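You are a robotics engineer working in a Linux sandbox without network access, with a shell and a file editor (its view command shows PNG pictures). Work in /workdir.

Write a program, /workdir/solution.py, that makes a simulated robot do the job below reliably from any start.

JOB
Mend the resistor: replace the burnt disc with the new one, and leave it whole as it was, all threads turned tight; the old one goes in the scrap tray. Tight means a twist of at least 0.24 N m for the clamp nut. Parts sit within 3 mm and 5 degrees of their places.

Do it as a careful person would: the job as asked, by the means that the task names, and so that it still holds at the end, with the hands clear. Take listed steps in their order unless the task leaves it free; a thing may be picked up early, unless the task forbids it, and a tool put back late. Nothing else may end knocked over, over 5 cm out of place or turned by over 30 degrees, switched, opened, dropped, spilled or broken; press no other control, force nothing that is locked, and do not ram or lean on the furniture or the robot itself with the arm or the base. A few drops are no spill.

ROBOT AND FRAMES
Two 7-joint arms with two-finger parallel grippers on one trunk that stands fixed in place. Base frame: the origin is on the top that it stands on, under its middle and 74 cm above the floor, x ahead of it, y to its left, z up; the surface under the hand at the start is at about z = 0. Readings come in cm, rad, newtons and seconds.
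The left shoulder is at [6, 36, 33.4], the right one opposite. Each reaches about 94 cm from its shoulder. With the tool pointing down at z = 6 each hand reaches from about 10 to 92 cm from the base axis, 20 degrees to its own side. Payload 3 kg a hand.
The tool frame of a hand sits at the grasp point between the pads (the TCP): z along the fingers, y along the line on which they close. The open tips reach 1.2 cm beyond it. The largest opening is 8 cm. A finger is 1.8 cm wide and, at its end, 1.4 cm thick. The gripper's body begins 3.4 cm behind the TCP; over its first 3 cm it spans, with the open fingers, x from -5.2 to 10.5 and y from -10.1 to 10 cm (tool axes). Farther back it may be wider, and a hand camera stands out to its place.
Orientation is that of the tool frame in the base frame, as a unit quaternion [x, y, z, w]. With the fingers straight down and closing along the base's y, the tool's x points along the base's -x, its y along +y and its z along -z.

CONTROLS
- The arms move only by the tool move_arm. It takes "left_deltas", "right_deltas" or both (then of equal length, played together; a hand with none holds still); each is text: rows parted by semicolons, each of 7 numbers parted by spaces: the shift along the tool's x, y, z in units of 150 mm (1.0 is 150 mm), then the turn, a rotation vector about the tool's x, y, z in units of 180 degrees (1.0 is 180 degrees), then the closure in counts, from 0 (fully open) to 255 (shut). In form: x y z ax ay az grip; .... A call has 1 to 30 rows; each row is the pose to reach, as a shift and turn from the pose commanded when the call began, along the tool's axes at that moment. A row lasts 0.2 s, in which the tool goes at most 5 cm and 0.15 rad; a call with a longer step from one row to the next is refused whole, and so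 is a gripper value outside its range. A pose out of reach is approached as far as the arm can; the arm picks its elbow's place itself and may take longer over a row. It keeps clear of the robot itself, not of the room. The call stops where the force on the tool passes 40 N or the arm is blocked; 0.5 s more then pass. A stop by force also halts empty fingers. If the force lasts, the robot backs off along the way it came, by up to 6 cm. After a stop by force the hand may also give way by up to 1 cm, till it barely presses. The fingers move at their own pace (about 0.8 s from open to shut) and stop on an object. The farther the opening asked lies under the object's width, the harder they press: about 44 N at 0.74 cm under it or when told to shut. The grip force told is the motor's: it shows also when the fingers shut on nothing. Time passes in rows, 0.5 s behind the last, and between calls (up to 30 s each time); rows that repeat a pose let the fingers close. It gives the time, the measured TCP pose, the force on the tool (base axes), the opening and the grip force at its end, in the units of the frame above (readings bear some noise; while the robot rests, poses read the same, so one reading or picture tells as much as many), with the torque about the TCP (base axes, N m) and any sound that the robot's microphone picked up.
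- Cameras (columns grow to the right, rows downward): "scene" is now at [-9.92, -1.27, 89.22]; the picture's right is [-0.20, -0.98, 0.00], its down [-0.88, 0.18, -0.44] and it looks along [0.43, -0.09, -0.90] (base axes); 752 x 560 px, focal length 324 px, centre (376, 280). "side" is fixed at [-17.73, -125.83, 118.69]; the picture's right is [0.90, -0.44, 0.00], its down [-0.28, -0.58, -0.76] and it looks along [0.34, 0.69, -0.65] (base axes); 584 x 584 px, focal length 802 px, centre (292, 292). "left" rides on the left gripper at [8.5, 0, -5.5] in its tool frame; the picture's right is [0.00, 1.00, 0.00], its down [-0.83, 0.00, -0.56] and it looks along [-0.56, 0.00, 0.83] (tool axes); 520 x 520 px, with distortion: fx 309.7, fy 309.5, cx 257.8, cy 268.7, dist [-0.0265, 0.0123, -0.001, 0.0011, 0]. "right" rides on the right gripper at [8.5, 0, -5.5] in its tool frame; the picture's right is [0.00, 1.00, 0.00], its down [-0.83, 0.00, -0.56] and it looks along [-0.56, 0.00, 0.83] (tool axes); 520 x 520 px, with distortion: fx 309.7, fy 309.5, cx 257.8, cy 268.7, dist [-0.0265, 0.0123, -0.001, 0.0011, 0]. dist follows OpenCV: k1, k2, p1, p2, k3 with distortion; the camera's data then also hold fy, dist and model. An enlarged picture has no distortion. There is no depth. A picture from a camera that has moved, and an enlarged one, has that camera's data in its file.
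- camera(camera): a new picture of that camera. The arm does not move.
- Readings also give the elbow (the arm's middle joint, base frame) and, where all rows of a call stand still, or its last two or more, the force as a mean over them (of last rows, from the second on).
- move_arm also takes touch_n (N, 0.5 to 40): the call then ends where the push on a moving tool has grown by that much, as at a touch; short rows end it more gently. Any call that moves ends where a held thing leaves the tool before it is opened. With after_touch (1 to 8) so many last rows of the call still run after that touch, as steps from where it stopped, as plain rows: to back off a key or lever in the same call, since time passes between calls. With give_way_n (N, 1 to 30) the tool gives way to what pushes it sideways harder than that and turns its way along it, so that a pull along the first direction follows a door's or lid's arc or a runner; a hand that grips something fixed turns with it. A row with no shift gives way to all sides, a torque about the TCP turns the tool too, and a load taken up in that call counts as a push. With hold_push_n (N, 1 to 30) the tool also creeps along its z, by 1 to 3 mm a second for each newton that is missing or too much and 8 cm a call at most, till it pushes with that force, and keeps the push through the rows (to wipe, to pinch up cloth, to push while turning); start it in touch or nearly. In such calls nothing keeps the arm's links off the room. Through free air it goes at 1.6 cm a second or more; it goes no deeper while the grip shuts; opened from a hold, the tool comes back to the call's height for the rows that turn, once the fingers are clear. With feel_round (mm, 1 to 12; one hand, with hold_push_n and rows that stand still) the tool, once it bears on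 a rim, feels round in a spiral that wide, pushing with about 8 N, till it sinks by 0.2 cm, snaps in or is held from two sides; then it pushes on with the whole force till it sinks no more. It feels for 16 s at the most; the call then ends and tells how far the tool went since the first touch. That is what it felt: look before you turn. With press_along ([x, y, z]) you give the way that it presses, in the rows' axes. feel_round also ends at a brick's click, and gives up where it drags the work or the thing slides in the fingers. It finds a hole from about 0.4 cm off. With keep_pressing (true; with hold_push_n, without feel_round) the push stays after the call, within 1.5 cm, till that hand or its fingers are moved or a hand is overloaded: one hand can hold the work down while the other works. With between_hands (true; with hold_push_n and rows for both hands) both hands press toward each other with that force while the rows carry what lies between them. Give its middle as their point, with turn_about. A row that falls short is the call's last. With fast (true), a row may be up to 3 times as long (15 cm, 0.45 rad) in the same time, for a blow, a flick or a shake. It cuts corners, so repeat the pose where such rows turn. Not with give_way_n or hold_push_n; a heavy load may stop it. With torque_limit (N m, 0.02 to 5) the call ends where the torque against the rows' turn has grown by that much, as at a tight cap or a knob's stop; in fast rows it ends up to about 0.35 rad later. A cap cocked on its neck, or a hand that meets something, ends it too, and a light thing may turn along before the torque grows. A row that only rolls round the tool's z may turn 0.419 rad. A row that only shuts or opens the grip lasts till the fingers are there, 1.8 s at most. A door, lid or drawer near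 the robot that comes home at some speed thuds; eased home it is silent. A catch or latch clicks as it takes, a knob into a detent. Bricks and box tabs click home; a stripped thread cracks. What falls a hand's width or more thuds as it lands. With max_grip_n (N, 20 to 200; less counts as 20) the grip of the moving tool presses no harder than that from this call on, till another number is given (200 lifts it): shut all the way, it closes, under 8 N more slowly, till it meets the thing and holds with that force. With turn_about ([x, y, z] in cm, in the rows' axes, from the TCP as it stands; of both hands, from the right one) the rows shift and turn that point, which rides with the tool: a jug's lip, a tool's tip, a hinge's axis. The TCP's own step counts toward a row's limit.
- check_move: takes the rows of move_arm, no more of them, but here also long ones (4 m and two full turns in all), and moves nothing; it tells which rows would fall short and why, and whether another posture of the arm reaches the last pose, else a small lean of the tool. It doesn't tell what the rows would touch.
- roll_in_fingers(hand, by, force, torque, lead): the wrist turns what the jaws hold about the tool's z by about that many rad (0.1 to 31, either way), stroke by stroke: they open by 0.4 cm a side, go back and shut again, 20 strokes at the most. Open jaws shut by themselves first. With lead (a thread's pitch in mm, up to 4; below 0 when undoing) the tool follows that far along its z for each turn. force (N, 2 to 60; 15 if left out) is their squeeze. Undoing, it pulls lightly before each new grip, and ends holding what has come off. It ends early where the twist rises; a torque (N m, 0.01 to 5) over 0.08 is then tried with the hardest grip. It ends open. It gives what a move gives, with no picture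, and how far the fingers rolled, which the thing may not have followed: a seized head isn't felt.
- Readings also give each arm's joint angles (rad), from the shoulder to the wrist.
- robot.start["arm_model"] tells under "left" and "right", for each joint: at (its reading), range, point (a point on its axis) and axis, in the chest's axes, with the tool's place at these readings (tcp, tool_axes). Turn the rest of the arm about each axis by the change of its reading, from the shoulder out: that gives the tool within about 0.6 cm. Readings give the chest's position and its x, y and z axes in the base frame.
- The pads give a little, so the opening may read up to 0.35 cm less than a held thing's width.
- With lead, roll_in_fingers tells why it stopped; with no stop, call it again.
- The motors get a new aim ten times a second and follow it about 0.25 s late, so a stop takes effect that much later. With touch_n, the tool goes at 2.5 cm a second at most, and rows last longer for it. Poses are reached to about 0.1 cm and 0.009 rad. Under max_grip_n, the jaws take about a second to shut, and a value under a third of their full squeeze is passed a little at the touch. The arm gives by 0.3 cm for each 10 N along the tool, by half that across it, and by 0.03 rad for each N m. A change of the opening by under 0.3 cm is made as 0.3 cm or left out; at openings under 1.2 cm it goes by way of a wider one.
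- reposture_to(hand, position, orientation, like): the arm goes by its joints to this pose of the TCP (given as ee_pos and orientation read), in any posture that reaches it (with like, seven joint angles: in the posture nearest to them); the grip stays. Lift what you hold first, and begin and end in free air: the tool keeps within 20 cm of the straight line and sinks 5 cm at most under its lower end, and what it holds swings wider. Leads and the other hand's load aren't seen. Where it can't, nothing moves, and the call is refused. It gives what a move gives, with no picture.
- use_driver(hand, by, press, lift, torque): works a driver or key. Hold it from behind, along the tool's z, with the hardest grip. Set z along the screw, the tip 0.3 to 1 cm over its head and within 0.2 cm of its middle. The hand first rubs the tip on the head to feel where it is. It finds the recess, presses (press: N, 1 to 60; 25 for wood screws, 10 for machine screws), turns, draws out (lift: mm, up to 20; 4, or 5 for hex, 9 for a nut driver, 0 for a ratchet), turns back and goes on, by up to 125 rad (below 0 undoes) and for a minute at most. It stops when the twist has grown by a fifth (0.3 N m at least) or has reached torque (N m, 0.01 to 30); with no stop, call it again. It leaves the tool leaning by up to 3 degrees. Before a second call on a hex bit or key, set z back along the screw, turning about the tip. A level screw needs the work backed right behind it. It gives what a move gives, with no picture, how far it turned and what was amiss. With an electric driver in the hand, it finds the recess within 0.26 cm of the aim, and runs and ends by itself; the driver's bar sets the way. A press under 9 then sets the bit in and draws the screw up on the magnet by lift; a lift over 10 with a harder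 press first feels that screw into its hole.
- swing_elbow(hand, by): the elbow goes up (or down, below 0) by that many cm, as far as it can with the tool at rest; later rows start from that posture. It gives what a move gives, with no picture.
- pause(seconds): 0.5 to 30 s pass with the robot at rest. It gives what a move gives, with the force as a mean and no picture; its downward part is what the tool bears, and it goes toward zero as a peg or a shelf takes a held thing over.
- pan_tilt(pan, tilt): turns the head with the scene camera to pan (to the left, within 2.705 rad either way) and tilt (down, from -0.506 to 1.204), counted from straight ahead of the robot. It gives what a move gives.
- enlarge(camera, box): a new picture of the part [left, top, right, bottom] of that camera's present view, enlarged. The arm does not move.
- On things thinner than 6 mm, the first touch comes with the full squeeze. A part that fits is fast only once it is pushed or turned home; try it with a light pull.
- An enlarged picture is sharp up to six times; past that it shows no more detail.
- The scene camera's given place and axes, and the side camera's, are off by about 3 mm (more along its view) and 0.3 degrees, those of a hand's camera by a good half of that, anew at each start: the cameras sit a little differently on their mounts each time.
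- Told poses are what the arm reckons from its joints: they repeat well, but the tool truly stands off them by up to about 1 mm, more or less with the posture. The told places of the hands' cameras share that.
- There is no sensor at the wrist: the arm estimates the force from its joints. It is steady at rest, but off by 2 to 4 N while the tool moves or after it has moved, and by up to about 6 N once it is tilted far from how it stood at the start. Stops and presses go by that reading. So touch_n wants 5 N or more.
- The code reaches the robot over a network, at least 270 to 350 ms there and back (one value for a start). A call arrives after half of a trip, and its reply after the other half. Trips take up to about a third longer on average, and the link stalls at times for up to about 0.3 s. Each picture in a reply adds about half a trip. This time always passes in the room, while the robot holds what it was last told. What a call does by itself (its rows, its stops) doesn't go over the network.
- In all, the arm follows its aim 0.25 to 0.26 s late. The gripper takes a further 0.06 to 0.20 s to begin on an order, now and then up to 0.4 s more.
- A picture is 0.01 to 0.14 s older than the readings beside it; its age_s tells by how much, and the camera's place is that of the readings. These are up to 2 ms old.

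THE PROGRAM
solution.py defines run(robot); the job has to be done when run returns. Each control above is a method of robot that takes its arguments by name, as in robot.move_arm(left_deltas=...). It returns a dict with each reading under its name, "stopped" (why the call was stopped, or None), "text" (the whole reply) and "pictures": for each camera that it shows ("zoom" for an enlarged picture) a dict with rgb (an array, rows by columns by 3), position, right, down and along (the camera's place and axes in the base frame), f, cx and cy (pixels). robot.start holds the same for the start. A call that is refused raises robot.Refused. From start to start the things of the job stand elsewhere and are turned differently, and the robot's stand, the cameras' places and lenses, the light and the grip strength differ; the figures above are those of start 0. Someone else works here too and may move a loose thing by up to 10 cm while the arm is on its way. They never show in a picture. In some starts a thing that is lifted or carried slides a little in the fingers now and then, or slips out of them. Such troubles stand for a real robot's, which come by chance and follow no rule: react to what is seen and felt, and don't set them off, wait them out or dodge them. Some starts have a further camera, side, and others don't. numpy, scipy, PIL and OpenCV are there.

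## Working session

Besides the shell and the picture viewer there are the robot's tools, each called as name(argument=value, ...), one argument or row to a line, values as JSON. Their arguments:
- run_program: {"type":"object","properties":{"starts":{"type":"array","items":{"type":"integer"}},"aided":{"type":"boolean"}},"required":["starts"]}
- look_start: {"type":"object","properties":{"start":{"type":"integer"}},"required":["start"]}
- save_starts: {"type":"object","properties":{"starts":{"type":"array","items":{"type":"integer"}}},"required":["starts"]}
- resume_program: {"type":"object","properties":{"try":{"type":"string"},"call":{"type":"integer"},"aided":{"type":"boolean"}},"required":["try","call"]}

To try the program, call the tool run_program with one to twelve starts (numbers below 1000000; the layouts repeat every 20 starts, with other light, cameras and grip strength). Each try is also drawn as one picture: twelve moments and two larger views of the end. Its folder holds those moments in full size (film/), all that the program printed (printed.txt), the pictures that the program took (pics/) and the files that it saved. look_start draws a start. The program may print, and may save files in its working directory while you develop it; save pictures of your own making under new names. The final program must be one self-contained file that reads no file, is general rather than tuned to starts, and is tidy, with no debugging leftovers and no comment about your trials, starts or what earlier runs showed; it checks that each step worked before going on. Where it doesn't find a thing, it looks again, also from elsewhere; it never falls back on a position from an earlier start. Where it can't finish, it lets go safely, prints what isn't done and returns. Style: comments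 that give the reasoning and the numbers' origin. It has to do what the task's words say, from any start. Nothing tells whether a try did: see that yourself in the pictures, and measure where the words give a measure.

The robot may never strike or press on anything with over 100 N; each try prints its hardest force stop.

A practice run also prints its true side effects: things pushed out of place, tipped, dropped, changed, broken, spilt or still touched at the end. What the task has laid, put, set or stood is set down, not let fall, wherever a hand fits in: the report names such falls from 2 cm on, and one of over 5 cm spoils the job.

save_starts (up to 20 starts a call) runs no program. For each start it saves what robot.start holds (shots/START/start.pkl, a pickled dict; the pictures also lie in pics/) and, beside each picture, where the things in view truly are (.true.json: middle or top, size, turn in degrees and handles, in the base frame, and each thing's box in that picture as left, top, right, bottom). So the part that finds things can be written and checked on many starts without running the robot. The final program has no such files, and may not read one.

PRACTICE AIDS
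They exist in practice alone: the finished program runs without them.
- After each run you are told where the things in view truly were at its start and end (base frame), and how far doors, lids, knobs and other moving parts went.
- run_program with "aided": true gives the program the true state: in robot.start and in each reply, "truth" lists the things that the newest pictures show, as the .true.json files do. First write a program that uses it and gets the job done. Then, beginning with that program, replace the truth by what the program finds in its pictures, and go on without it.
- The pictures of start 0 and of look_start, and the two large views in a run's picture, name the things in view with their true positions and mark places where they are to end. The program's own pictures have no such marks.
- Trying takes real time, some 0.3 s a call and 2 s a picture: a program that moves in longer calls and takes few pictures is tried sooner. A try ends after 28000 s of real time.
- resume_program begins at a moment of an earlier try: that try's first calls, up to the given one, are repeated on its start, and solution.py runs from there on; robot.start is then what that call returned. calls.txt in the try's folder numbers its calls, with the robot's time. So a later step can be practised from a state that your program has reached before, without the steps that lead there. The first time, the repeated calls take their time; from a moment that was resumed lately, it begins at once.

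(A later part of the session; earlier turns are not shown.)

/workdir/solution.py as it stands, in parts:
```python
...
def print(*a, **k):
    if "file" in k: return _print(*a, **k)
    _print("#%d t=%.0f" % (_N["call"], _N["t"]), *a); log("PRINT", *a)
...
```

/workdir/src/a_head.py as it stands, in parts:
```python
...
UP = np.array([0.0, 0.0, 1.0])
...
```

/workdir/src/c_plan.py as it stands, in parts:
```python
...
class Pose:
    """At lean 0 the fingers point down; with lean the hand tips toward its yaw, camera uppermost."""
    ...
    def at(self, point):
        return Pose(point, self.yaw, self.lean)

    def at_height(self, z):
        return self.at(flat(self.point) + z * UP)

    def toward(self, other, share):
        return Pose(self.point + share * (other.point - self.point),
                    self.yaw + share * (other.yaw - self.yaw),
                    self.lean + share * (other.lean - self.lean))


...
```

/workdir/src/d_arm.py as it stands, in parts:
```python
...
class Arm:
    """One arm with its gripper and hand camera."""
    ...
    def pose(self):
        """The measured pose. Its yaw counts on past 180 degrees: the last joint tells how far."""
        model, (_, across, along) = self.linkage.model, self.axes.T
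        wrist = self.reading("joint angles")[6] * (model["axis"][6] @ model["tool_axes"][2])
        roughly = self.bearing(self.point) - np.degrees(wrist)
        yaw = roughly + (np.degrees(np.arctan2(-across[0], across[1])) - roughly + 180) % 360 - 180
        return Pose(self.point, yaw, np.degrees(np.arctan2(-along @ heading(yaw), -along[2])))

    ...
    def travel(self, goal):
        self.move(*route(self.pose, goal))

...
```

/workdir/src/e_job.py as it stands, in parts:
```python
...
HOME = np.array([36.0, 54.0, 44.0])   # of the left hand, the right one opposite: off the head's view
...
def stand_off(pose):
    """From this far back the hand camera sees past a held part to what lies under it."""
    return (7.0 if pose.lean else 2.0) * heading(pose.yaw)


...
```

```bash
cd /workdir && cat src/e_job.py; cat src/z_dev.py; cat lg.sh
```

```text
# ----------------------------------------------------------------------------------------------
# The job
# ----------------------------------------------------------------------------------------------

HOME = np.array([36.0, 54.0, 44.0])   # of the left hand, the right one opposite: off the head's view
MIDDLE = np.array([35.0, 0.0, 0.0])   # of the mat
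PALM = 3.4          # from the TCP back to the gripper's body
LEAN = 37.0         # low on the rod the palm would hit its tip; leaning, it passes 5 mm behind it
TRAY_LEAN = 30.0    # steeper, so that the hand's ridge stays 1 cm over the tray's rim
FLOOR = 0.4         # of the tray and of the dish
PLAY = 1.4          # the open fingers stand this much wider than the part
TRIES = 8           # of each step

THREAD = 6 * PITCH  # the nut's way from where the thread takes to where it meets the plate
STROKE = 288.0      # degrees: what the wrist can turn, with 20 to spare at either end
FIRST_TURN = 160.0  # degrees: enough for the thread to hold the nut
BY_FEEL = 110.0     # degrees: more than the count of the turns can be out by
TWIST = 0.40        # N m: well over the 0.24 asked, and under the 0.5 that turns the loose foot along


@dataclass(eq=False)
class Part:
    name: str
    kind: Kind
    where: str = "rod"           # or "mat" (the dish counts as that), "hand", "tray" or "lost"
    base: np.ndarray = None      # middle of its underside where it lies on the mat, or was lost
    raised: float = 0.0          # the nut, over its seat on the rod
    lean: float = 0.0            # of the hand that holds it level
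    bad_yaws: tuple = ()         # from where the hand failed to get it

    @property
    def width(self):
        return 2 * self.kind.radius

    def hold(self, lean):
        """The TCP's place from its underside. A leaning finger's corner hangs 1.5 cm under the TCP."""
        return UP * (max(self.kind.height - 0.3, 1.65) if lean else self.kind.hold)

    def lean_at(self, seat):
        """The lean that the hand needs to hold it at this height on the rod."""
        return 0.0 if seat + self.kind.hold + PALM > ROD_TOP + 0.5 else LEAN


def stand_off(pose):
    """From this far back the hand camera sees past a held part to what lies under it."""
    return (7.0 if pose.lean else 2.0) * heading(pose.yaw)


class Job:
    def __init__(self, robot):
        self.robot = robot
        self.arm, self.idle_arm = Arm(robot, "right"), Arm(robot, "left")
        self.head = View(robot.start["pictures"]["scene"])
        self.stack = [Part(name, kind) for name, kind in (      # the order that the leaflet shows
            ("lowest disc", DISC), ("lower fin", FIN), ("middle disc", DISC), ("upper fin", FIN),
            ("top disc", DISC), ("pressure plate", PLATE), ("clamp nut", NUT))]
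        self.nut, self.new_disc = self.stack[-1], Part("new disc", DISC, "mat")
        self.parts = self.stack + [self.new_disc]
        self.rod = self.foot = self.tray = self.dish = self.leaflet = None

    def mend(self):
        self.idle_arm.travel(Pose(HOME, 0.0))
        self.survey()
        self.persist(self.calibrate)
        taken_off = []
        while not self.persist(self.burnt_is_on_top):
            taken_off.append(self.stack[-1])
            self.persist(self.bring, self.stack[-1], "mat")
        self.persist(self.bring, self.stack[-1], "tray")
        for part in [self.new_disc] + taken_off[::-1]:
            self.persist(self.bring, part, "rod")
        self.persist(self.tighten)
        self.go_home()

    def persist(self, step, *arguments):
        """Do a step. After a setback, see anew where everything stands, and go on from there."""
        for tried in range(TRIES):
            try:
                if tried:
                    self.free_the_hand()
                    self.survey()
                return step(*arguments)
            except Setback as setback:
                print(f"Setback: {setback}.")
        raise Trouble(f"a step failed {TRIES} times")

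    def bring(self, part, goal):
        """Get a part to the mat, the tray or the rod, from wherever it is."""
        if part.where == "lost":
            self.search(part)
        if part.where == "rod" != goal:
            self.lift_off(part)
        elif part.where == "mat" != goal:
            self.pick_up(part, part.lean_at(self.top) if goal == "rod" else LEAN)
        if part.where == "hand":
            {"mat": self.park, "tray": self.scrap, "rod": self.mount}[goal](part)
        if part.where != goal:
            raise Setback(f"the {part.name} is not yet on the {goal}")

    @property
    def held(self):
        return next((part for part in self.parts if part.where == "hand"), None)

    def free_the_hand(self):
        """Keep a part that is safely in the hand; else open, so as not to drag the resistor along."""
        part, point = self.held, self.arm.point
        at_rod = np.linalg.norm(flat(point) - self.rod) < 1.5 and point[2] < ROD_TOP + 1.3
        if part and (at_rod or not self.arm.held_width):
            part.where, part.base = "lost", flat(point)
        if not self.held:
            self.arm.open(max(self.arm.opening, 2 * FIN.radius + PLAY))

    def go_home(self):
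        self.arm.travel(Pose(HOME * [1, -1, 1], 0.0, self.held.lean if self.held else 0.0))

    # ---- Knowing where things are ----

    def overviews(self, near, radius):
        """Pictures of this part of the mat: from the head, then from the hand in three places."""
        self.go_home()
        reply = self.robot.enlarge(camera="scene", box=self.head.box_round(near, radius))
        yield View(reply["pictures"]["zoom"], gain=self.head.gain)
        for y in (-25.0, 0.0, 22.0):
            self.arm.travel(Pose(np.array([38.0, y, 40.0]), 0.0, LEAN))      # the camera looks down
            yield self.arm.look(near, radius)

    def survey(self):
        """Find the resistor, the tray, the dish and the leaflet."""
        wanted = {"resistor": box_marks(FOOT, "dark"), "tray": box_marks(TRAY, "red"),
                  "dish": box_marks(DISH, "white"), "leaflet": leaflet_marks()}
        found = {}
        for view in self.overviews(MIDDLE, 48.0):
            for name in list(wanted):
                *place, score = match_marks(view, wanted[name], MIDDLE, 55.0)
                if score > 0.35:
                    found[name] = place
                    del wanted[name]
            if not wanted:
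                break
        else:
            raise Trouble(f"the {' and the '.join(wanted)} could not be found")
        self.foot = Solid(*found["resistor"], FOOT)
        self.tray = Solid(*found["tray"], TRAY, hollow=True)
        self.dish = Solid(*found["dish"], DISH, hollow=True)
        self.leaflet = leaflet_solids(*found["leaflet"])
        # What the hand camera has measured is kept, unless it is off by more than a survey can be.
        if self.rod is None or np.linalg.norm(self.rod - self.foot.centre) > 1.8:
            self.rod = self.foot.centre
        if self.new_disc.base is None:
            self.new_disc.base = self.dish.centre + FLOOR * UP

    def floor_under(self, point):
        if self.foot.level_gap(point) < 0:
            return FOOT[2]
        return FLOOR if min(self.dish.level_gap(point), self.tray.level_gap(point)) < 0 else 0.0

    def solids(self, but=None):
        """All that the hand could knock against, except the part that it is after; the stack first."""
        robot = [post((0, 0, 0), 8, 90), post((6, 36, 0), 10, 45), post((6, -36, 0), 10, 45),
                 post(HOME - 2 * UP, 13, 40)]
        lying = [post(part.base, part.kind.radius, part.kind.height) for part in self.parts
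                 if part.where == "mat" and part is not but]
        return [post(self.rod, 3.5, 17.5), self.foot, self.tray, self.dish, *self.leaflet, *robot, *lying]

    @property
    def top(self):
        """The height at which the next part will lie on the rod."""
        return SEAT + sum(part.kind.height for part in self.stack)

    def fit_stack(self, height_doubt=0.05):
        """Look at the stack: where it stands, if it is as it ought to be now; and the picture."""
        drums, rings, z = list(ROD), [], SEAT
        for part in self.stack:
            z += part.raised
            drums += [(r, z + low, z + high) for r, low, high in part.kind.drums]
            rings += [(r, z + height) for r, height in part.kind.rings]
            z += part.kind.height
        view = self.arm.look(self.rod + UP * (z - 1), 5.0)
        fits = fit_near(view, (drums, rings), self.rod, 2.0, height_doubt)
        if not fits or fits[0].share < GOOD_FIT:
            raise Setback("the stack is not where or as it should be")
        return fits[0].base, view

    def measure_rod(self):
        """Measure where the rod stands now: its foot is loose, and slides under small forces."""
        base, view = self.fit_stack()
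        # The rings have 0.5 mm of play, so the stud's own tip tells best where the rod is.
        tip = refine(view, (ROD, STUD_TIP), flat(base), UP, 0.01)
        trusted = tip.share > GOOD_FIT and np.linalg.norm(flat(tip.base - base)) < 0.1
        self.rod = flat(tip.base if trusted and self.nut.where != "rod" else base)
        return view

    def calibrate(self):
        """See the stack from opposite sides: the camera's error cancels in the mean of the two."""
        seen = []
        for turn in (90, 180, 0):
            self.arm.travel(Pose(self.rod + UP * TRAVEL, self.stroke_yaw + turn))
            seen.append((self.fit_stack(height_doubt=0.3)[0], self.arm.axes))
            self.rod = flat(seen[-1][0])
        self.rod = flat(seen[1][0] + seen[2][0]) / 2
        errors = np.array([(base - self.rod) @ axes for base, axes in seen])
        if np.ptp(errors[:, :2], axis=0).max() > 0.2:
            raise Setback("the resistor moved while it was measured")
        self.arm.camera_error = errors.mean(axis=0)

    def locate(self, part):
        """See from close by where the part lies, near its noted place."""
        near = flat(part.base) + UP * self.floor_under(part.base)
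        view = self.arm.look(near + UP * part.kind.height / 2, part.kind.radius + 2.5)
        bases = fits_of(view, part.kind, near, 2.4, height_doubt=0.3)
        if not bases:
            part.where = "lost"
            raise Setback(f"the {part.name} is not where it was")
        part.base = bases[0] if abs(bases[0][2] - near[2]) > 0.25 else flat(bases[0]) + near[2] * UP
        on_red = view.share_of("red", part.base + circle(part.kind.radius + 0.6)) > 0.4
        part.where = "tray" if part.kind is BURNT and on_red else "mat"

    def search(self, part):
        """Find a part that slipped away or was moved: on the rod, near its last place, anywhere."""
        if np.linalg.norm(flat(part.base) - self.rod) < 3.0 and self.fell_on_rod(part):
            return
        others = [other.base for other in self.parts if other.where in ("mat", "tray")]
        for near, reach in ((flat(part.base), 13.0), (MIDDLE, 45.0)):
            for view in self.overviews(near, reach + 3):
                for base in fits_of(view, part.kind, near, reach, height_doubt=0.3):
                    if on_mat(base) and all(np.linalg.norm(flat(base - b)) > 2.0 for b in others):
                        part.where, part.base = "mat", base
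                        return
        raise Trouble(f"the {part.name} could not be found")

    def fell_on_rod(self, part):
        """Look whether the part lies in its place on the rod, and note it if so."""
        raised = THREAD if part is self.nut else 0.0
        seat = self.rod + UP * (self.top + raised)
        self.arm.travel(self.pose_at_rod(part, self.top).at_height(TRAVEL))
        bases = fits_of(self.arm.look(seat, 5.0), part.kind, seat, 1.0, height_doubt=0.3)
        if bases and abs(bases[0][2] - seat[2]) < 0.4:
            part.where, part.raised = "rod", raised
            self.stack.append(part)
        return part.where == "rod"

    # ---- Choosing poses ----

    def approach(self, part, base, lean, at_rod=False):
        """The best pose that holds the part at this place, and its merit (below 0: none will do)."""
        start = self.arm.pose
        poses, ways = [], []
        for yaw in self.stroke_yaw + np.arange(-15, 315, 15):
            pose = Pose(base + part.hold(lean), yaw, lean)
            above = pose.at(pose.point + 7 * UP)
            back = above.at(above.point + stand_off(pose)) if self.held else above
            first, second, _ = route(start, back)
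            poses.append(pose)
            ways.append([first.toward(second, k / 8) for k in range(1, 9)]
                        + [second.toward(back, 0.5), back, above, above.toward(pose, 0.5), pose])
        gap, leeway = self.arm.linkage.rehearse(self.arm.reading("joint angles"), ways,
                                                part.width + PLAY, self.solids(but=part)[at_rod:])
        # Room beyond 1 cm and 0.5 rad is worth nothing more; then the shortest turn decides.
        merit = np.minimum(np.minimum(gap, (leeway - 0.08) / 0.42), 1)
        cost = [abs(pose.yaw - start.yaw) / 1000 + 0.4 * sum(abs(pose.yaw - bad) < 20 for bad in part.bad_yaws)
                for pose in poses]
        best = np.argmax(np.where(merit > 0, merit - cost, merit - 10))
        return poses[best], merit[best]

    def pose_at_rod(self, part, seat):
        pose, merit = self.approach(part, self.rod + UP * seat, part.lean_at(seat), at_rod=True)
        if merit < 0:
            raise Trouble("the hand cannot get at the rod")
        return pose

    def free_spot(self, part):
        """A pose that sets the held part on bare mat near the resistor, with room all round."""
        spots = self.rod + grid(36.0, 3.0)
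        room = np.min([solid.level_gap(spots) for solid in self.solids()], axis=0)
        spots = spots[on_mat(spots) & (room > part.kind.radius + 3.5)]
        best = None, 0.0
        for spot in sorted(spots, key=lambda spot: np.linalg.norm(spot - self.rod))[:80]:
            best = max(best, self.approach(part, spot, part.lean), key=lambda choice: choice[1])
            if best[1] > 0.8:
                break
        if best[0] is None:
            raise Trouble(f"there is no room for the {part.name}")
        return best[0]

    # ---- Taking ----

    def hover_over_top(self, yaw=None):
        """Bring the open hand over the stack's top part; gives the pose that grips it, and a picture."""
        part = self.stack[-1]
        pose = self.pose_at_rod(part, self.top - part.kind.height + part.raised)
        pose = Pose(pose.point, pose.yaw if yaw is None else yaw, pose.lean)
        self.arm.opening = part.width + PLAY
        self.arm.travel(pose.at_height(TRAVEL))
        view = self.measure_rod()
        return pose.at(self.rod + UP * pose.point[2]), view

    def burnt_is_on_top(self):
        if not self.stack:
            raise Trouble("no disc is burnt")
        part = self.stack[-1]
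        if part.kind is DISC:
            _, view = self.hover_over_top()
            face = face_of(DISC, self.rod + UP * (self.top - DISC.height))
            if view.share_of(BURNT.colour, face) > view.share_of(DISC.colour, face):
                part.name, part.kind = "burnt disc", BURNT
        return part.kind is BURNT

    def close_on(self, part, pose):
        """Come straight down round a part, by feel, and grip it."""
        self.arm.move(pose.at_height(self.arm.point[2]))
        self.arm.move(pose, touch_n=TOUCH)
        if self.arm.point[2] - pose.point[2] > 0.3 or not self.arm.grip(part.width):
            part.bad_yaws += (pose.yaw,)
            raise Setback(f"the fingers did not get round the {part.name}")
        part.lean, part.bad_yaws = pose.lean, ()

    def lift_off(self, part):
        """Take the top part off the rod."""
        if part is self.nut:
            self.undo()
        else:
            self.close_on(part, self.hover_over_top()[0])
        self.stack.pop()
        part.where = "hand"
        # Slowly and by feel, so that a ring that jams does not lift the resistor with it.
        clear = self.arm.pose.at_height(ROD_TOP + 0.5 + part.hold(part.lean)[2])
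        if not any(self.arm.move(clear, touch_n=TOUCH + 2) for _ in range(4)):
            raise Setback(f"the {part.name} sticks on the rod")

    def pick_up(self, part, lean):
        """Take a part from where it lies, with this lean if there is room for it. Look first."""
        pose, merit = self.approach(part, part.base, lean)
        if merit < 0:
            pose, merit = self.approach(part, part.base, LEAN - lean)
        if merit < 0:
            raise Trouble(f"the hand cannot get at the {part.name}")
        self.arm.opening = part.width + PLAY
        self.arm.travel(pose.at(pose.point + 7 * UP))
        self.locate(part)
        if part.where == "mat":
            self.close_on(part, pose.at(part.base + part.hold(pose.lean)))
            part.where = "hand"

    # ---- Putting ----

    def set_down(self, part, pose):
        """Lower the part till it touches, let go, and see that it lies there."""
        self.arm.move(pose.at(pose.point + 7 * UP), pose.at(pose.point + 3.5 * UP))
        self.arm.move(pose.at(pose.point + 0.8 * UP), touch_n=TOUCH)
        self.arm.move(pose.at(pose.point - 0.8 * UP), step=0.3, touch_n=TOUCH)
        self.arm.open(part.width + PLAY)
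        part.where, part.base = "lost", flat(pose.point)
        self.arm.move(pose.at(pose.point + 7 * UP))
        self.locate(part)

    def park(self, part):
        pose = self.free_spot(part)
        self.arm.travel(pose.at(pose.point + 7 * UP + stand_off(pose)))
        spot, reach = flat(pose.point), part.kind.radius + 1.5
        if self.arm.look(spot, reach + 1).share_of("mat", spot + grid(reach, 0.5)) < 0.85:
            raise Setback(f"something lies where the {part.name} was to go")
        self.set_down(part, pose)

    def scrap(self, part):
        """Lay the burnt disc in the tray; tipped by the steeper hand, its edge hangs 3 mm lower."""
        lean = min(part.lean, TRAY_LEAN)
        pose, merit = self.approach(part, self.tray.centre + UP * (FLOOR + 0.3), lean)
        if merit < 0:
            raise Trouble("the hand cannot get at the tray")
        self.arm.travel(pose.at(pose.point + 12 * UP + 1.3 * stand_off(pose)))
        view = self.arm.look(self.tray.centre, 14.0)
        centre, yaw, score = match_marks(view, box_marks(TRAY, "red"), self.tray.centre, 4.0)
        shift = centre - self.tray.centre
        if score < 0.5 or np.linalg.norm(shift) > 2.5:
            raise Setback("the tray is not where it was")
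        self.tray.centre, self.tray.yaw = centre, yaw
        self.set_down(part, pose.at(pose.point + shift))

    def measure_grip(self, part):
        """The held part's underside in the tool frame and the lean that makes it level.

        None if it has slid so far in the fingers that it had better be gripped anew.
        """
        pose, axes = self.arm.pose, self.arm.axes
        base = pose.point - part.hold(part.lean)
        view = self.arm.look(base + UP * part.kind.height / 2, part.kind.radius + 1.3)
        level = fit_near(view, part.kind.shape, base, 0.6, height_doubt=0.3)[0]
        tipped = refine(view, part.kind.shape, level.base, UP, 0.3, hinge=axes[:, 1])
        fit = tipped if tipped.share > level.share + 0.05 else level
        tilt = np.degrees(np.arcsin(fit.axis @ heading(pose.yaw)))
        if fit.share < GOOD_FIT or abs(tilt) > 4 or np.linalg.norm(fit.base - base) > 0.4:
            return None
        return (fit.base - pose.point) @ axes, pose.lean - tilt

    def mount(self, part):
        """Put the held part on the rod. One camera measures both, so its errors cancel."""
        if part.lean != part.lean_at(self.top):
            return self.park(part)
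        pose = self.pose_at_rod(part, self.top)
        if part is self.nut:
            pose = Pose(pose.point, self.stroke_yaw + STROKE)
        self.arm.travel(pose.at(self.rod + UP * TRAVEL + stand_off(pose)))
        self.measure_rod()
        grip = self.measure_grip(part)
        if grip is None:
            return self.park(part)

        def with_underside_at(height, turn=0.0):
            level = Pose(self.rod, pose.yaw + turn, grip[1])
            return level.at(self.rod + UP * height - level.axes @ grip[0])

        self.arm.move(with_underside_at(ROD_TOP + 2.5))
        self.arm.settle(with_underside_at(ROD_TOP + 0.4))
        if part is self.nut:
            seated = self.start_thread(with_underside_at)
        else:
            self.arm.move(with_underside_at(self.top - 0.03), touch_n=TOUCH + 2)
            seated = self.arm.point[2] - with_underside_at(self.top).point[2] < 0.25
        if not seated:
            self.arm.move(self.arm.pose.at_height(TRAVEL), touch_n=2 * TOUCH)
            raise Setback(f"the {part.name} did not go on the rod")
        self.arm.open(part.width + PLAY)
        self.stack.append(part)
        part.where = "rod"
        if part is not self.nut:
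            self.arm.move(self.arm.pose.at_height(TRAVEL))
            self.measure_rod()

    # ---- The nut ----

    @property
    def stroke_yaw(self):
        """Where an undoing stroke begins, so that it lies midway in the wrist's range."""
        return self.arm.bearing(self.rod) - 106

    def round_nut(self, yaw):
        """Open the fingers and turn them back to this yaw, at the nut's present height."""
        self.arm.opening, self.arm.held_width = self.nut.width + 0.9, 0.0
        self.arm.roll(yaw - self.arm.pose.yaw)
        self.arm.move(Pose(self.rod + UP * (self.top - NUT.height + self.nut.raised + NUT.hold), yaw))

    def grip_nut(self):
        if not self.arm.grip(self.nut.width):
            raise Setback("the fingers did not find the nut")

    def holds_fast(self):
        """Try the nut with a light pull; the resistor weighs more than that."""
        pose = self.arm.pose
        return not self.arm.move(pose.at(pose.point + 0.6 * UP), step=0.1, touch_n=TOUCH + 1)

    def undo(self):
        """Unscrew the nut stroke by stroke, and end holding it."""
        nut = self.nut
        self.close_on(nut, self.hover_over_top(self.stroke_yaw)[0])
        for _ in range(12):
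            if not nut.raised:
                # Pressing down keeps the loose foot from turning along while the nut is tight.
                self.arm.roll(45.0, hold_push_n=12)
            self.arm.roll(self.stroke_yaw + STROKE - self.arm.pose.yaw)
            nut.raised = min(nut.raised + PITCH * STROKE / 360, THREAD)
            if nut.raised == THREAD and not self.holds_fast():
                return
            self.round_nut(self.stroke_yaw)
            self.grip_nut()
        raise Setback("the nut does not come off")

    def start_thread(self, with_underside_at):
        """Set the nut on the stud and give it a first turn; True if the thread then holds it."""
        taking = self.top + THREAD
        self.arm.move(with_underside_at(taking - 0.4), step=0.2, touch_n=TOUCH)
        if self.arm.point[2] - with_underside_at(taking).point[2] > 0.25:
            return False
        # About the rod's axis, not the hand's: the nut may sit a little off the middle.
        self.arm.move(*[with_underside_at(taking, turn) for turn in np.linspace(0, -FIRST_TURN, 23)[1:]],
                      hold_push_n=5)
        self.nut.raised = THREAD - PITCH * FIRST_TURN / 360
        return self.holds_fast()

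    def tighten(self):
        """Quick strokes bring the nut near the plate; the last part is turned by feel."""
        nut, start = self.nut, self.stroke_yaw + STROKE
        if self.arm.point[2] > TRAVEL - 1:
            self.close_on(nut, self.hover_over_top(start)[0])
        self.round_nut(start)
        free = True
        while free and (left := 360 * nut.raised / PITCH - BY_FEEL) > 60:
            self.grip_nut()
            free = self.arm.roll(-min(STROKE, left), torque_limit=0.45)
            nut.raised -= PITCH * (start - self.arm.pose.yaw) / 360
            self.round_nut(start)
        for _ in range(7):
            met = self.arm.turn_by_feel(2 * np.pi)
            nut.raised = 0.0 if met else max(nut.raised - PITCH, 0.0)
            if met:
                break
            self.round_nut(start)
        # Only so far that a foot that does turn along stays within 30 degrees.
        if not self.arm.turn_by_feel(0.75, torque=TWIST):
            raise Setback("the nut did not come tight")
        self.arm.open(nut.width + PLAY)
        self.arm.move(self.arm.pose.at_height(TRAVEL))
        self.measure_rod()

    # ---- Giving up ----

    def let_go(self):
        """Set down what is in the hand, where that can be done, and take the hand away."""
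        try:
            self.free_the_hand()
            if self.held:
                self.park(self.held)
            self.go_home()
        except (Setback, Trouble, self.robot.Refused) as why:
            print(f"The hand could not be cleared: {why}.")

    def left_to_do(self):
        return ([f"the {part.name} is not in the tray" for part in self.parts
                 if part.kind is BURNT and part.where != "tray"]
                + [f"the {part.name} is not on the rod" for part in self.parts
                   if part.kind is not BURNT and part.where != "rod"])


def run(robot):
    job = Job(robot)
    try:
        job.mend()
        print("The resistor is mended, and the burnt disc is in the scrap tray.")
    except (Setback, Trouble, robot.Refused) as why:
        job.let_go()
        print(f"Stopped: {why}. Not done: {'; '.join(job.left_to_do() or ['the nut may not be tight'])}.")


# ---- development logging (not in the final program) ----
import pickle, time, traceback, os
from PIL import Image
np.set_printoptions(precision=2, suppress=True, linewidth=200)
_LOG = []
_N = {"call": 0, "t": 0.0, "truth": None, "pic": 0}
def log(*a):
    with open("log.txt", "a") as f: print(*a, file=f)
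class _Proxy:
    def __init__(s, robot): s._r = robot; s.start = robot.start; s.Refused = robot.Refused
    def __getattr__(s, name):
        fn = getattr(s._r, name)
        def call(**kw):
            r = fn(**kw); _N["call"] += 1
            if "t" in r: _N["t"] = r["t"]
            short = {k: (v if not k.endswith("deltas") else "%d rows" % (v.count(";") + 1)) for k, v in kw.items()}
            h = "left" if "left_deltas" in kw else "right"
            extra = [l for l in r["text"].split("\n") if not l.startswith(("left", "right", "chest", "head", "t:", "stopped"))]
            if h + "_ee_pos" in r:
                log("  #%d %.1f %s %s p%s F%s Tz %s w%s j%s %s %s" % (_N["call"], _N["t"], name, short, r[h + "_ee_pos"], r[h + "_force"], r[h + "_ft_torque"][2], r[h + "_gripper_width"], np.array(r[h + "_joint angles"]), r["stopped"] or "", extra or ""))
            else:
                log("  #%d %s %s" % (_N["call"], name, short))
            if r.get("truth"):
                log("     truth", "; ".join("%s %s %s t%s" % (t["name"], t.get("centre"), t.get("yaw"), t.get("tilt")) for t in r["truth"] if "centre" in t and t["name"] != "leaflet"))
            if r.get("pictures", {}).get("zoom"):
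                pickle.dump(dict(pic=r["pictures"]["zoom"], truth=r.get("truth")), open("p%03d.pkl" % _N["call"], "wb"))
            return r
        return call
def _trace(cls, names):
    for n in names:
        def wrap(fn, n=n):
            def inner(self, *a, **k):
                if n == "bring":
                    log("#%d t=%.0f" % (_N["call"], _N["t"]))
                log("%s(%s)" % (n, ", ".join(getattr(x, "name", None) or (str(x) if not callable(x) else "fn") for x in a)))
                out = fn(self, *a, **k)
                if n in ("calibrate",): log("   rod", self.rod.round(3).tolist(), "camera error", self.arm.camera_error.round(3).tolist())
                elif n == "measure_rod": log("   rod", self.rod.round(3).tolist())
                elif n == "survey": log("   ", self.foot, self.tray, self.dish, self.leaflet[0])
                elif n in ("locate", "search"): log("   ->", a[0].where, a[0].base)
                elif n in ("fit_stack", "hover_over_top"): pass
                elif out is not None and not isinstance(out, View): log("   %s ->" % n, out)
                return out
            return inner
        if hasattr(cls, n): setattr(cls, n, wrap(getattr(cls, n)))
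_trace(Job, "bring survey calibrate measure_rod locate search fell_on_rod free_the_hand pose_at_rod free_spot burnt_is_on_top close_on lift_off pick_up set_down park scrap measure_grip mount holds_fast undo start_thread tighten".split())
_refine = refine
def refine(view, shape, *a, **k):
    out = _refine(view, shape, *a, **k)
    if shape[1] is STUD_TIP or k.get("hinge") is not None: log("     refine", out.base.round(3).tolist(), out.axis.round(3).tolist(), round(out.share, 2))
    return out
_fit_near = fit_near
def fit_near(view, shape, *a, **k):
    out = _fit_near(view, shape, *a, **k)
    log("     fits", [(f.base.round(3).tolist(), round(f.share, 2)) for f in out[:2]])
    return out
_print = print
def print(*a, **k):
    if "file" in k: return _print(*a, **k)
    _print("#%d t=%.0f" % (_N["call"], _N["t"]), *a); log("PRINT", *a)
_run = run
def run(robot):
    try: _run(_Proxy(robot))
    except Exception: print(traceback.format_exc()[-1500:])
    print("end")
#!/bin/bash
# usage: lg.sh run from to
grep -v "^     truth" runs/$1*/log.txt | sed -E "s/'right_deltas': //; s/move_arm //; s/ the force on the tool changed.*/ TOUCH/; s/array//g" | cut -c1-${4:-200} | sed -n "${2:-1},${3:-9999}p"
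```

```bash
cd /workdir && ./lg.sh 018_start4 | grep -n "#9[0-9] \|#10[0-9] \|#11[0-5] \|PRINT\|free_spot\|pose_at_rod" | tail -50; cat runs/018_start4/printed.txt | head -30
```

```text
105:   free_spot -> Pose(point=([ 49.02, -27.51,   1.45]), yaw=np.float64(-66.17701343880779), lean=0.0)
120:pose_at_rod(top disc, 12.2)
121:   pose_at_rod -> Pose(point=([31.02, -0.51, 14.35]), yaw=np.float64(-36.17701343880778), lean=0.0)
132:pose_at_rod(top disc, 12.2)
133:   pose_at_rod -> Pose(point=([30.96, -0.48, 14.35]), yaw=np.float64(-36.09421697233042), lean=0.0)
146:free_spot(top disc)
147:   free_spot -> Pose(point=([36.99, 17.56,  2.15]), yaw=np.float64(-6.096078820744168), lean=0.0)
165:pose_at_rod(upper fin, 10.799999999999999)
166:   pose_at_rod -> Pose(point=([30.99, -0.44, 12.45]), yaw=np.float64(-6.096078820744168), lean=37.0)
175:  #90 204.6 {'3 rows', 'touch_n': 6.0} p[30.91, -0.49, 12.41] F[1.9, -2.3, -1.2] Tz 0.18 w6.88 j[-0.39  0.62  1.15  2.35 -0.08  0.94  0.97]  
176:  #91 206.4 {'1 rows'} p[30.91, -0.5, 12.37] F[2.1, -1.4, -0.7] Tz 0.21 w5.3 j[-0.39  0.62  1.15  2.35 -0.08  0.94  0.97]  
177:  #92 210.0 {'2 rows', 'touch_n': 8.0} p[30.9, -0.49, 19.3] F[-1.0, -2.0, -3.6] Tz 0.01 w5.3 j[-0.57  0.51  1.37  2.34  0.02  1.09  0.96]  
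179:free_spot(upper fin)
180:   free_spot -> Pose(point=([12.96, 14.51,  1.65]), yaw=np.float64(38.893565722258934), lean=37.0)
181:  #93 216.3 {'11 rows'} p[18.59, 18.98, 8.54] F[-0.6, -4.5, -1.0] Tz -0.01 w5.3 j[ 0.46  1.04  0.96  1.66 -0.41  1.37  0.87]  
182:  #94 enlarge {'camera': 'right', 'box': [170, 134, 347, 311]}
184:  #95 218.3 {'3 rows'} p[12.88, 14.53, 5.18] F[0.3, -3.2, -2.4] Tz -0.06 w5.3 j[ 0.41  1.    0.97  1.92 -0.43  1.17  0.94]  
185:  #96 220.4 {'1 rows', 'touch_n': 6.0} p[13.05, 14.43, 2.46] F[0.9, -1.8, -3.2] Tz 0.02 w5.3 j[ 0.44  1.04  0.92  1.9  -0.46  1.14  0.93]  
186:  #97 222.3 {'6 rows', 'touch_n': 6.0} p[12.9, 14.55, 1.56] F[-0.4, -2.2, -0.3] Tz 0.05 w5.3 j[ 0.46  1.06  0.9   1.89 -0.46  1.13  0.93] stopped in row 5 (right hand): TOUCH
187:  #98 223.5 {'1 rows'} p[12.9, 14.54, 1.56] F[-0.8, -2.5, -0.8] Tz 0.06 w6.8 j[ 0.46  1.06  0.9   1.89 -0.46  1.13  0.93]  
188:  #99 224.8 {'2 rows'} p[12.98, 14.49, 8.73] F[0.0, -0.9, -2.9] Tz -0.02 w6.8 j[ 0.39  0.93  1.    1.94 -0.37  1.21  0.93]  
190:  #100 enlarge {'camera': 'right', 'box': [165, 255, 352, 441]}
194:pose_at_rod(middle disc, 8.600000000000001)
195:   pose_at_rod -> Pose(point=([30.96, -0.49, 10.5 ]), yaw=np.float64(38.893565722258934), lean=37.0)
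196:  #101 227.1 {'11 rows'} p[12.93, 14.49, 21.34] F[1.5, -0.6, -1.5] Tz 0.03 w5.8 j[ 0.25  0.76  1.22  1.93 -0.24  1.41  0.95]  
197:PRINT Setback: the arm fell short of a pose.
199:  #102 228.4 {'1 rows'} p[12.93, 14.5, 21.3] F[1.8, -0.5, -1.5] Tz 0.02 w6.8 j[ 0.25  0.77  1.22  1.93 -0.24  1.41  0.95]  
201:  #103 229.4 {'19 rows'} p[12.93, 14.5, 21.3] F[1.8, -0.5, -1.4] Tz 0.02 w6.8 j[ 0.25  0.77  1.22  1.93 -0.24  1.41  0.95]  
202:PRINT Setback: the arm fell short of a pose.
204:  #104 230.5 {'1 rows'} p[12.93, 14.5, 21.3] F[1.8, -0.5, -1.5] Tz 0.01 w6.8 j[ 0.25  0.77  1.22  1.93 -0.24  1.41  0.95]  
206:  #105 231.5 {'19 rows'} p[12.93, 14.5, 21.3] F[1.8, -0.5, -1.5] Tz 0.02 w6.8 j[ 0.25  0.77  1.22  1.93 -0.24  1.41  0.95]  
207:PRINT Setback: the arm fell short of a pose.
209:  #106 232.6 {'1 rows'} p[12.93, 14.5, 21.3] F[1.8, -0.5, -1.5] Tz 0.02 w6.8 j[ 0.25  0.77  1.22  1.93 -0.24  1.41  0.95]  
211:  #107 233.6 {'19 rows'} p[12.93, 14.5, 21.3] F[1.7, -0.6, -1.4] Tz 0.01 w6.8 j[ 0.25  0.77  1.22  1.93 -0.24  1.41  0.95]  
212:PRINT Setback: the arm fell short of a pose.
214:  #108 234.7 {'1 rows'} p[12.93, 14.5, 21.3] F[1.7, -0.5, -1.4] Tz 0.01 w6.8 j[ 0.25  0.77  1.22  1.93 -0.24  1.41  0.95]  
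216:  #109 235.7 {'19 rows'} p[12.93, 14.5, 21.3] F[1.8, -0.5, -1.4] Tz 0.01 w6.8 j[ 0.25  0.77  1.22  1.93 -0.24  1.41  0.95]  
217:PRINT Setback: the arm fell short of a pose.
219:  #110 236.7 {'1 rows'} p[12.93, 14.5, 21.3] F[1.8, -0.5, -1.4] Tz 0.02 w6.8 j[ 0.25  0.77  1.22  1.93 -0.24  1.41  0.95]  
221:  #111 237.8 {'19 rows'} p[12.93, 14.5, 21.3] F[1.8, -0.6, -1.5] Tz 0.01 w6.8 j[ 0.25  0.77  1.22  1.93 -0.24  1.41  0.95]  
222:PRINT Setback: the arm fell short of a pose.
224:  #112 238.8 {'1 rows'} p[12.93, 14.5, 21.3] F[1.7, -0.5, -1.5] Tz 0.02 w6.8 j[ 0.25  0.77  1.22  1.93 -0.24  1.41  0.95]  
226:  #113 239.9 {'19 rows'} p[12.92, 14.5, 21.3] F[1.8, -0.6, -1.6] Tz 0.02 w6.8 j[ 0.25  0.77  1.22  1.93 -0.24  1.41  0.95]  
227:PRINT Setback: the arm fell short of a pose.
229:  #114 240.9 {'1 rows'} p[12.93, 14.5, 21.3] F[1.7, -0.5, -1.4] Tz 0.03 w6.8 j[ 0.25  0.77  1.22  1.93 -0.24  1.41  0.95]  
231:  #115 242.1 {'19 rows'} p[12.93, 14.5, 21.3] F[1.8, -0.5, -1.5] Tz 0.02 w6.8 j[ 0.25  0.77  1.22  1.93 -0.24  1.41  0.95]  
232:PRINT Setback: the arm fell short of a pose.
236:PRINT The hand could not be cleared: the arm fell short of a pose.
237:PRINT Stopped: a step failed 8 times. Not done: the upper fin is not on the rod; the top disc is not on the rod; the pressure plate is not on the rod; the clamp nut is not on the rod; the new disc is 
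238:PRINT end
#101 t=227 Setback: the arm fell short of a pose.
#103 t=229 Setback: the arm fell short of a pose.
#105 t=232 Setback: the arm fell short of a pose.
#107 t=234 Setback: the arm fell short of a pose.
#109 t=236 Setback: the arm fell short of a pose.
#111 t=238 Setback: the arm fell short of a pose.
#113 t=240 Setback: the arm fell short of a pose.
#115 t=242 Setback: the arm fell short of a pose.
#117 t=244 The hand could not be cleared: the arm fell short of a pose.
#117 t=244 Stopped: a step failed 8 times. Not done: the upper fin is not on the rod; the top disc is not on the rod; the pressure plate is not on the rod; the clamp nut is not on the rod; the new disc is not on the rod.
#117 t=244 end
```

```bash
cd /workdir && cat tp.py; ./lg.sh 018_start7 | tail -25; ./lg.sh 018_start1 | tail -15; ./lg.sh 018_start2 | tail -25
```

```text
import pickle,json,time,sys,numpy as np
exec(open('src/a_head.py').read()+open('src/b_vision.py').read()+open('src/c_plan.py').read())
np.set_printoptions(precision=2,suppress=True,linewidth=220)
def layout(i):
    d=pickle.load(open(f'shots/{i}/start.pkl','rb'))
    T={t['name']:t for t in json.load(open(f'shots/{i}/pics/000_scene.true.json'))['things']}
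    S=flat(T['clamp nut']['centre']); D=flat(T['new disc']['centre']); L=T['leaflet']
    sol=[post(S,2.8,17.5),Solid(S,0,FOOT),Solid(S+[2,-29,0],0,TRAY,hollow=True),Solid(D,T['new disc']['yaw'],DISH,hollow=True),*leaflet_solids(flat(L['centre'])-2.9*heading(L['yaw']+90),L['yaw']+90),
         post((0,0,0),8,90),post((6,36,0),10,45),post((6,-36,0),10,45),post((38,50,38),13,40)]
    return d,S,D,sol
if __name__=='__main__':
  yaws=np.arange(-60,286,15)
  for i in range(20):
    d,S,D,sol=layout(i); K=Linkage(d,'right')
    st=Pose(S+UP*TRAVEL,90,50); q=np.array([d['right_joint angles']]); p0=Pose(np.array(d['right_ee_pos']),0,0)
    for s in np.linspace(0,1,10): p=p0.toward(st,s); q,m=K.reach(q,p.point[None],p.axes[None])
    print(i,'S',S[:2],'D',D[:2],q[0])
    for n,P,lean,op in (('dish',D+UP*2.3,50,6.4),('tray',S+[2,-29,2.7],40,5.4)):
        t=time.time(); ways=[]
        for y in yaws:
            g=Pose(P,y,lean); a,b,c=route(st,g)
            ways.append([a.toward(b,s) for s in np.linspace(1/8,1,8)]+[b.toward(c,s) for s in (0.5,0.75,1)])
        gap,lee=K.rehearse(q[0],ways,op,sol[1:] if 0 else sol)
        print('   ',n,' '.join('%d:%.1f/%.2f'%(y,g,l) for y,g,l in zip(yaws,gap,lee) if g>0.3 and l>0.1),'%.1fs'%(time.time()-t))
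  #106 242.7 {'3 rows', 'touch_n': 6.0} p[26.06, -0.48, 10.5] F[0.6, -1.0, 1.8] Tz 0.25 w5.76 j[0.62 0.21 0.24 2.49 0.71 0.88 0.55]  
  #107 244.7 {'1 rows'} p[26.06, -0.48, 10.52] F[0.6, -0.9, 2.0] Tz 0.27 w4.25 j[0.62 0.21 0.24 2.49 0.71 0.88 0.55]  
  #108 249.1 {'2 rows', 'touch_n': 8.0} p[26.06, -0.55, 19.51] F[1.0, -0.3, 0.2] Tz 0.07 w4.25 j[ 0.6  -0.02  0.24  2.49  0.66  1.09  0.67]  
scrap(burnt disc)
free_the_hand()
park(burnt disc)
free_spot(burnt disc)
   free_spot -> Pose(point=([44.04, 35.48,  1.9 ]), yaw=np.float64(179.54362655853262), lean=37.0)
  #109 263.1 {'23 rows'} p[35.43, 30.02, 22.31] F[1.4, 0.3, 0.7] Tz -0.27 w4.25 j[ 0.78  1.    0.93  1.18 -1.29  1.7  -0.92]  
  #110 265.9 {'8 rows'} p[36.92, 35.6, 8.94] F[2.5, 0.7, 1.7] Tz -0.15 w4.25 j[ 0.74  1.23  0.92  1.21 -1.63  1.3  -1.21]  
  #111 enlarge {'camera': 'right', 'box': [181, 146, 338, 303]}
set_down(burnt disc, Pose(point=([44.04, 35.48,  1.9 ]), yaw=np.float64(179.54362655853262), lean=37.0))
  #112 268.2 {'3 rows'} p[44.09, 35.42, 5.38] F[2.3, 0.2, 1.4] Tz 0.09 w4.25 j[ 0.76  1.35  0.84  1.   -1.63  1.21 -1.32]  
  #113 270.1 {'1 rows', 'touch_n': 6.0} p[43.99, 35.47, 2.71] F[1.9, 0.4, 2.8] Tz 0.0 w4.25 j[ 0.77  1.41  0.86  0.95 -1.68  1.19 -1.32]  
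  #114 272.1 {'6 rows', 'touch_n': 6.0} p[44.01, 35.52, 1.91] F[1.6, 0.3, 2.8] Tz -0.03 w4.25 j[ 0.78  1.43  0.85  0.93 -1.68  1.18 -1.32] stopped in row 6 (right hand): TOUCH
  #115 273.4 {'1 rows'} p[44.02, 35.51, 1.9] F[2.0, 0.2, 2.5] Tz -0.02 w5.86 j[ 0.78  1.43  0.85  0.93 -1.68  1.18 -1.32]  
  #116 274.7 {'2 rows'} p[44.02, 35.38, 8.86] F[0.8, 0.7, 1.4] Tz -0.22 w5.86 j[ 0.73  1.28  0.87  1.06 -1.61  1.23 -1.32]  
locate(burnt disc)
  #117 enlarge {'camera': 'right', 'box': [172, 264, 342, 434]}
     fits [([44.064, 35.512, 0.021], np.float64(1.0)), ([44.07, 35.511, 0.049], np.float64(1.0))]
   -> mat [44.06 35.51  0.  ]
  #118 281.0 {'23 rows'} p[37.72, -35.25, 39.78] F[2.3, -0.1, 2.0] Tz -0.09 w5.86 j[-1.86  1.16  2.35  2.45 -0.69  1.8   0.16]  
  #119 283.2 {'6 rows'} p[36.07, -54.07, 43.95] F[2.3, 2.1, 1.9] Tz -0.05 w5.86 j[-2.24  1.29  2.35  2.33 -0.81  1.87  0.32]  
PRINT Stopped: the hand cannot get at the tray. Not done: the burnt disc is not in the tray; the upper fin is not on the rod; the top disc is not on the rod; the pressure plate is not on the rod; the 
PRINT end
  #10 enlarge {'camera': 'right', 'box': [148, 176, 366, 394]}
     fits [([31.0, -10.631, -0.375], np.float64(0.95)), ([31.008, -10.646, -0.414], np.float64(0.95))]
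   rod [31.049, -10.492, 0.0] camera error [-0.097, -0.102, 0.366]
burnt_is_on_top()
   burnt_is_on_top -> False
#10 t=23
bring(clamp nut, mat)
lift_off(clamp nut)
undo()
pose_at_rod(clamp nut, 15.6)
free_the_hand()
  #11 24.6 {'1 rows'} p[31.11, -10.33, 22.41] F[-0.2, -2.2, -0.6] Tz 0.08 w8.01 j[-0.14 -0.7   1.01  2.76  0.73  0.95  1.3 ]  
  #12 28.0 {'13 rows'} p[36.05, -54.04, 44.0] F[-1.7, 2.3, -2.2] Tz -0.05 w8.01 j[-0.31 -0.68 -0.18  2.41 -0.11  1.4  -0.43]  
PRINT Stopped: the hand cannot get at the rod. Not done: the new disc is not on the rod.
PRINT end
  #61 151.2 {'1 rows'} p[26.04, -5.48, 15.84] F[-0.9, -0.2, -0.2] Tz 0.04 w3.9 j[ 0.88 -0.2   0.13  2.83  0.04  0.51  2.08]  
  #62 153.3 {'1 rows', 'touch_n': 8.0} p[26.0, -5.51, 19.07] F[-0.7, 0.9, -1.6] Tz -0.01 w3.9 j[ 0.88 -0.3   0.12  2.81  0.07  0.64  2.06]  
park(pressure plate)
free_spot(pressure plate)
   free_spot -> Pose(point=([47.02, 21.52,  1.45]), yaw=np.float64(115.74087770215873), lean=0.0)
  #63 167.4 {'23 rows'} p[44.61, 20.97, 22.47] F[1.8, 1.0, -1.4] Tz -0.16 w3.9 j[ 0.83  0.53  0.17  1.6  -0.1   1.01 -0.72]  
  #64 169.4 {'6 rows'} p[46.06, 23.32, 8.56] F[-0.2, -0.5, 0.2] Tz -0.03 w3.9 j[ 0.82  0.83  0.19  1.49 -0.19  0.84 -0.94]  
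  #65 enlarge {'camera': 'right', 'box': [166, 128, 349, 311]}
set_down(pressure plate, Pose(point=([47.02, 21.52,  1.45]), yaw=np.float64(115.74087770215873), lean=0.0))
  #66 171.2 {'2 rows'} p[47.02, 21.51, 4.94] F[0.2, 1.0, -0.8] Tz 0.07 w3.9 j[ 0.8   0.87  0.19  1.51 -0.2   0.78 -0.96]  
  #67 173.2 {'1 rows', 'touch_n': 6.0} p[47.02, 21.53, 2.19] F[0.1, 0.4, -0.1] Tz 0.17 w3.9 j[ 0.83  0.93  0.15  1.49 -0.18  0.74 -0.97]  
  #68 175.2 {'6 rows', 'touch_n': 6.0} p[47.03, 21.56, 1.44] F[0.3, 0.1, 1.1] Tz 0.06 w3.9 j[ 0.83  0.94  0.15  1.48 -0.19  0.73 -0.97] stopped in row 5 (right hand): TOUCH
  #69 176.4 {'1 rows'} p[47.03, 21.56, 1.44] F[0.3, 0.4, 1.0] Tz 0.06 w5.4 j[ 0.83  0.94  0.15  1.48 -0.19  0.73 -0.97]  
  #70 177.7 {'2 rows'} p[46.92, 21.43, 8.51] F[1.8, -1.5, 0.8] Tz -0.12 w5.4 j[ 0.81  0.8   0.17  1.54 -0.17  0.82 -0.96]  
locate(pressure plate)
  #71 enlarge {'camera': 'right', 'box': [168, 174, 344, 350]}
     fits [([47.053, 21.493, 0.136], np.float64(0.99)), ([47.064, 21.469, 0.18], np.float64(0.99))]
   -> mat [47.05 21.49  0.  ]
burnt_is_on_top()
pose_at_rod(top disc, 12.2)
free_the_hand()
  #72 179.7 {'1 rows'} p[46.94, 21.48, 8.45] F[1.7, -0.6, 0.5] Tz -0.11 w6.81 j[ 0.81  0.8   0.17  1.54 -0.17  0.82 -0.97]  
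  #73 185.1 {'23 rows'} p[36.02, -54.1, 43.8] F[2.1, 0.6, -0.7] Tz 0.08 w6.81 j[-0.07 -0.72 -0.36  2.41 -0.23  1.42 -0.3 ]  
PRINT Stopped: the hand cannot get at the rod. Not done: the pressure plate is not on the rod; the clamp nut is not on the rod; the new disc is not on the rod.
PRINT end
```

```bash
cd /workdir && ls src; cat src/t_probe.py | head -60; grep -rl "check_move" runs/*/calls.txt | head; tail -22 runs/018_start4/calls.txt | cut -c1-300
```

```text
a_head.py
b_vision.py
c_plan.py
d_arm.py
e_job.py
t_probe.py
z_dev.py

def run(robot):
    robot = _Proxy(robot)
    import pickle
    st = pickle.load(open("/workdir/shots/0/start.pkl", "rb")) if False else None
    arm = Arm.__new__(Arm)
    arm.robot, arm.side, arm.reply = robot, "right", robot.start
    arm.opening, arm.held_width = 6.4, 0.0
    class L: model = dict(point=np.array([[6, -36, 0.]]), axis=np.array([[0, 0, -1.]] * 7), tool_axes=np.array([[0, 0, -1.]] * 3))
    arm.linkage = L
    print(arm.pose)
    yaw = arm.pose.yaw
    def probe(x, y, yaw, lean, z0, z1):
        arm.move(Pose(np.array([x, y, z0]), yaw, lean))
        free = arm.move(Pose(np.array([x, y, z1]), yaw, lean), step=0.3, touch_n=6)
        print("probe", x, y, round(yaw), lean, "free" if free else "touch", arm.point, arm.reading("force"), arm.reading("ft_torque"))
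        return free
    def up(z): arm.move(arm.pose.at_height(z))
    up(25)
    rod = np.array([31.085, -5.61, 0])
    for back, lean in ((0.3, 50), (0.3, 46), (0.3, 43), (0.3, 40), (0.3, 36), (0.3, 30), (0.3, 20), (0.0, 43)):
        p = rod + back * heading(64)
        arm.move(Pose(p + 24 * UP, 64, lean))
        arm.move(Pose(p + 19 * UP, 64, lean))
        free = arm.move(Pose(p + 10.2 * UP, 64, lean), touch_n=5)
        print("rod", back, lean, "free" if free else "touch", arm.point, arm.reading("force"))
        up(24)
96 220.4 s move_arm
97 222.3 s move_arm
98 223.5 s move_arm
99 224.8 s move_arm
100 225.1 s enlarge
101 227.1 s move_arm
102 228.4 s move_arm
103 229.4 s move_arm
104 230.5 s move_arm
105 231.5 s move_arm
106 232.6 s move_arm
107 233.6 s move_arm
108 234.7 s move_arm
109 235.7 s move_arm
110 236.7 s move_arm
111 237.8 s move_arm
112 238.8 s move_arm
113 239.9 s move_arm
114 240.9 s move_arm
115 242.1 s move_arm
116 243.1 s move_arm
117 244.1 s move_arm
```

```bash
cd /workdir && cat > src/t_check.py <<'EOF'

import time
def rows_text(arm, poses):
    point, axes = arm.point, arm.axes
    closure = round(255 * (1 - arm.opening / 8))
    rows = [((pose.point - point) @ axes, Rotation.from_matrix(axes.T @ pose.axes).as_rotvec()) for pose in poses]
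    return "; ".join(" ".join(f"{n:.5f}" for n in (*np.divide(shift, 15), *np.divide(turn, np.pi))) + f" {closure}" for shift, turn in rows)
def run(robot):
    arm, idle = Arm(robot, "right"), Arm(robot, "left")
    idle.travel(Pose(HOME, 0.0))
    S = np.array([31, -0.5, 0.])
    arm.travel(Pose(S + UP * 22.5, -6, 37))
    def check(name, poses):
        t = time.time()
        try:
            r = robot.check_move(right_deltas=rows_text(arm, poses))
            print(name, "%.2fs" % (time.time() - t), {k: v for k, v in r.items() if k not in ("text", "pictures", "truth")}, r["text"])
        except robot.Refused as e:
            print(name, "refused", e)
    here = arm.pose
    g = Pose(np.array([12.96, 14.51, 1.65]), 39, 37)
    check("bad spot", [g.at_height(22.5), g, g.at_height(22.5), here])
    check("bad spot, stand off", [g.at(g.point + stand_off(g)).at_height(22.5), g.at(g.point + stand_off(g) + 7 * UP), g, g.at_height(22.5), here])
    g = Pose(np.array([40, 14.51, 1.65]), 39, 37)
    check("good spot", [g.at_height(22.5), g, g.at_height(22.5), here])
    g = Pose(np.array([40, 14.51, 1.65]), 200, 37)
    check("far turn", [here.toward(g.at_height(22.5), .5), g.at_height(22.5), g, g.at_height(22.5), here.toward(g.at_height(22.5), .5), here])
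    g = Pose(np.array([40, 14.51, 1.65]), 300, 37)
    check("too far turn", [here.toward(g.at_height(22.5), .5), g.at_height(22.5), g])
    g = Pose(np.array([140, 14.51, 1.65]), 0, 0)
    check("too far", [g.at_height(22.5), g])
    for yaw in range(-60, 200, 30):
        g = Pose(np.array([28, -29.5, 2.6]), yaw, 30)
        check("tray %d" % yaw, [here.toward(g.at_height(22.5), .5), g.at_height(22.5), g, g.at_height(22.5)])
    print(robot.pause(seconds=0.5)["t"])
EOF
cat src/a_head.py src/b_vision.py src/c_plan.py src/d_arm.py src/e_job.py src/t_check.py > solution.py
```

```text
(no output)
```

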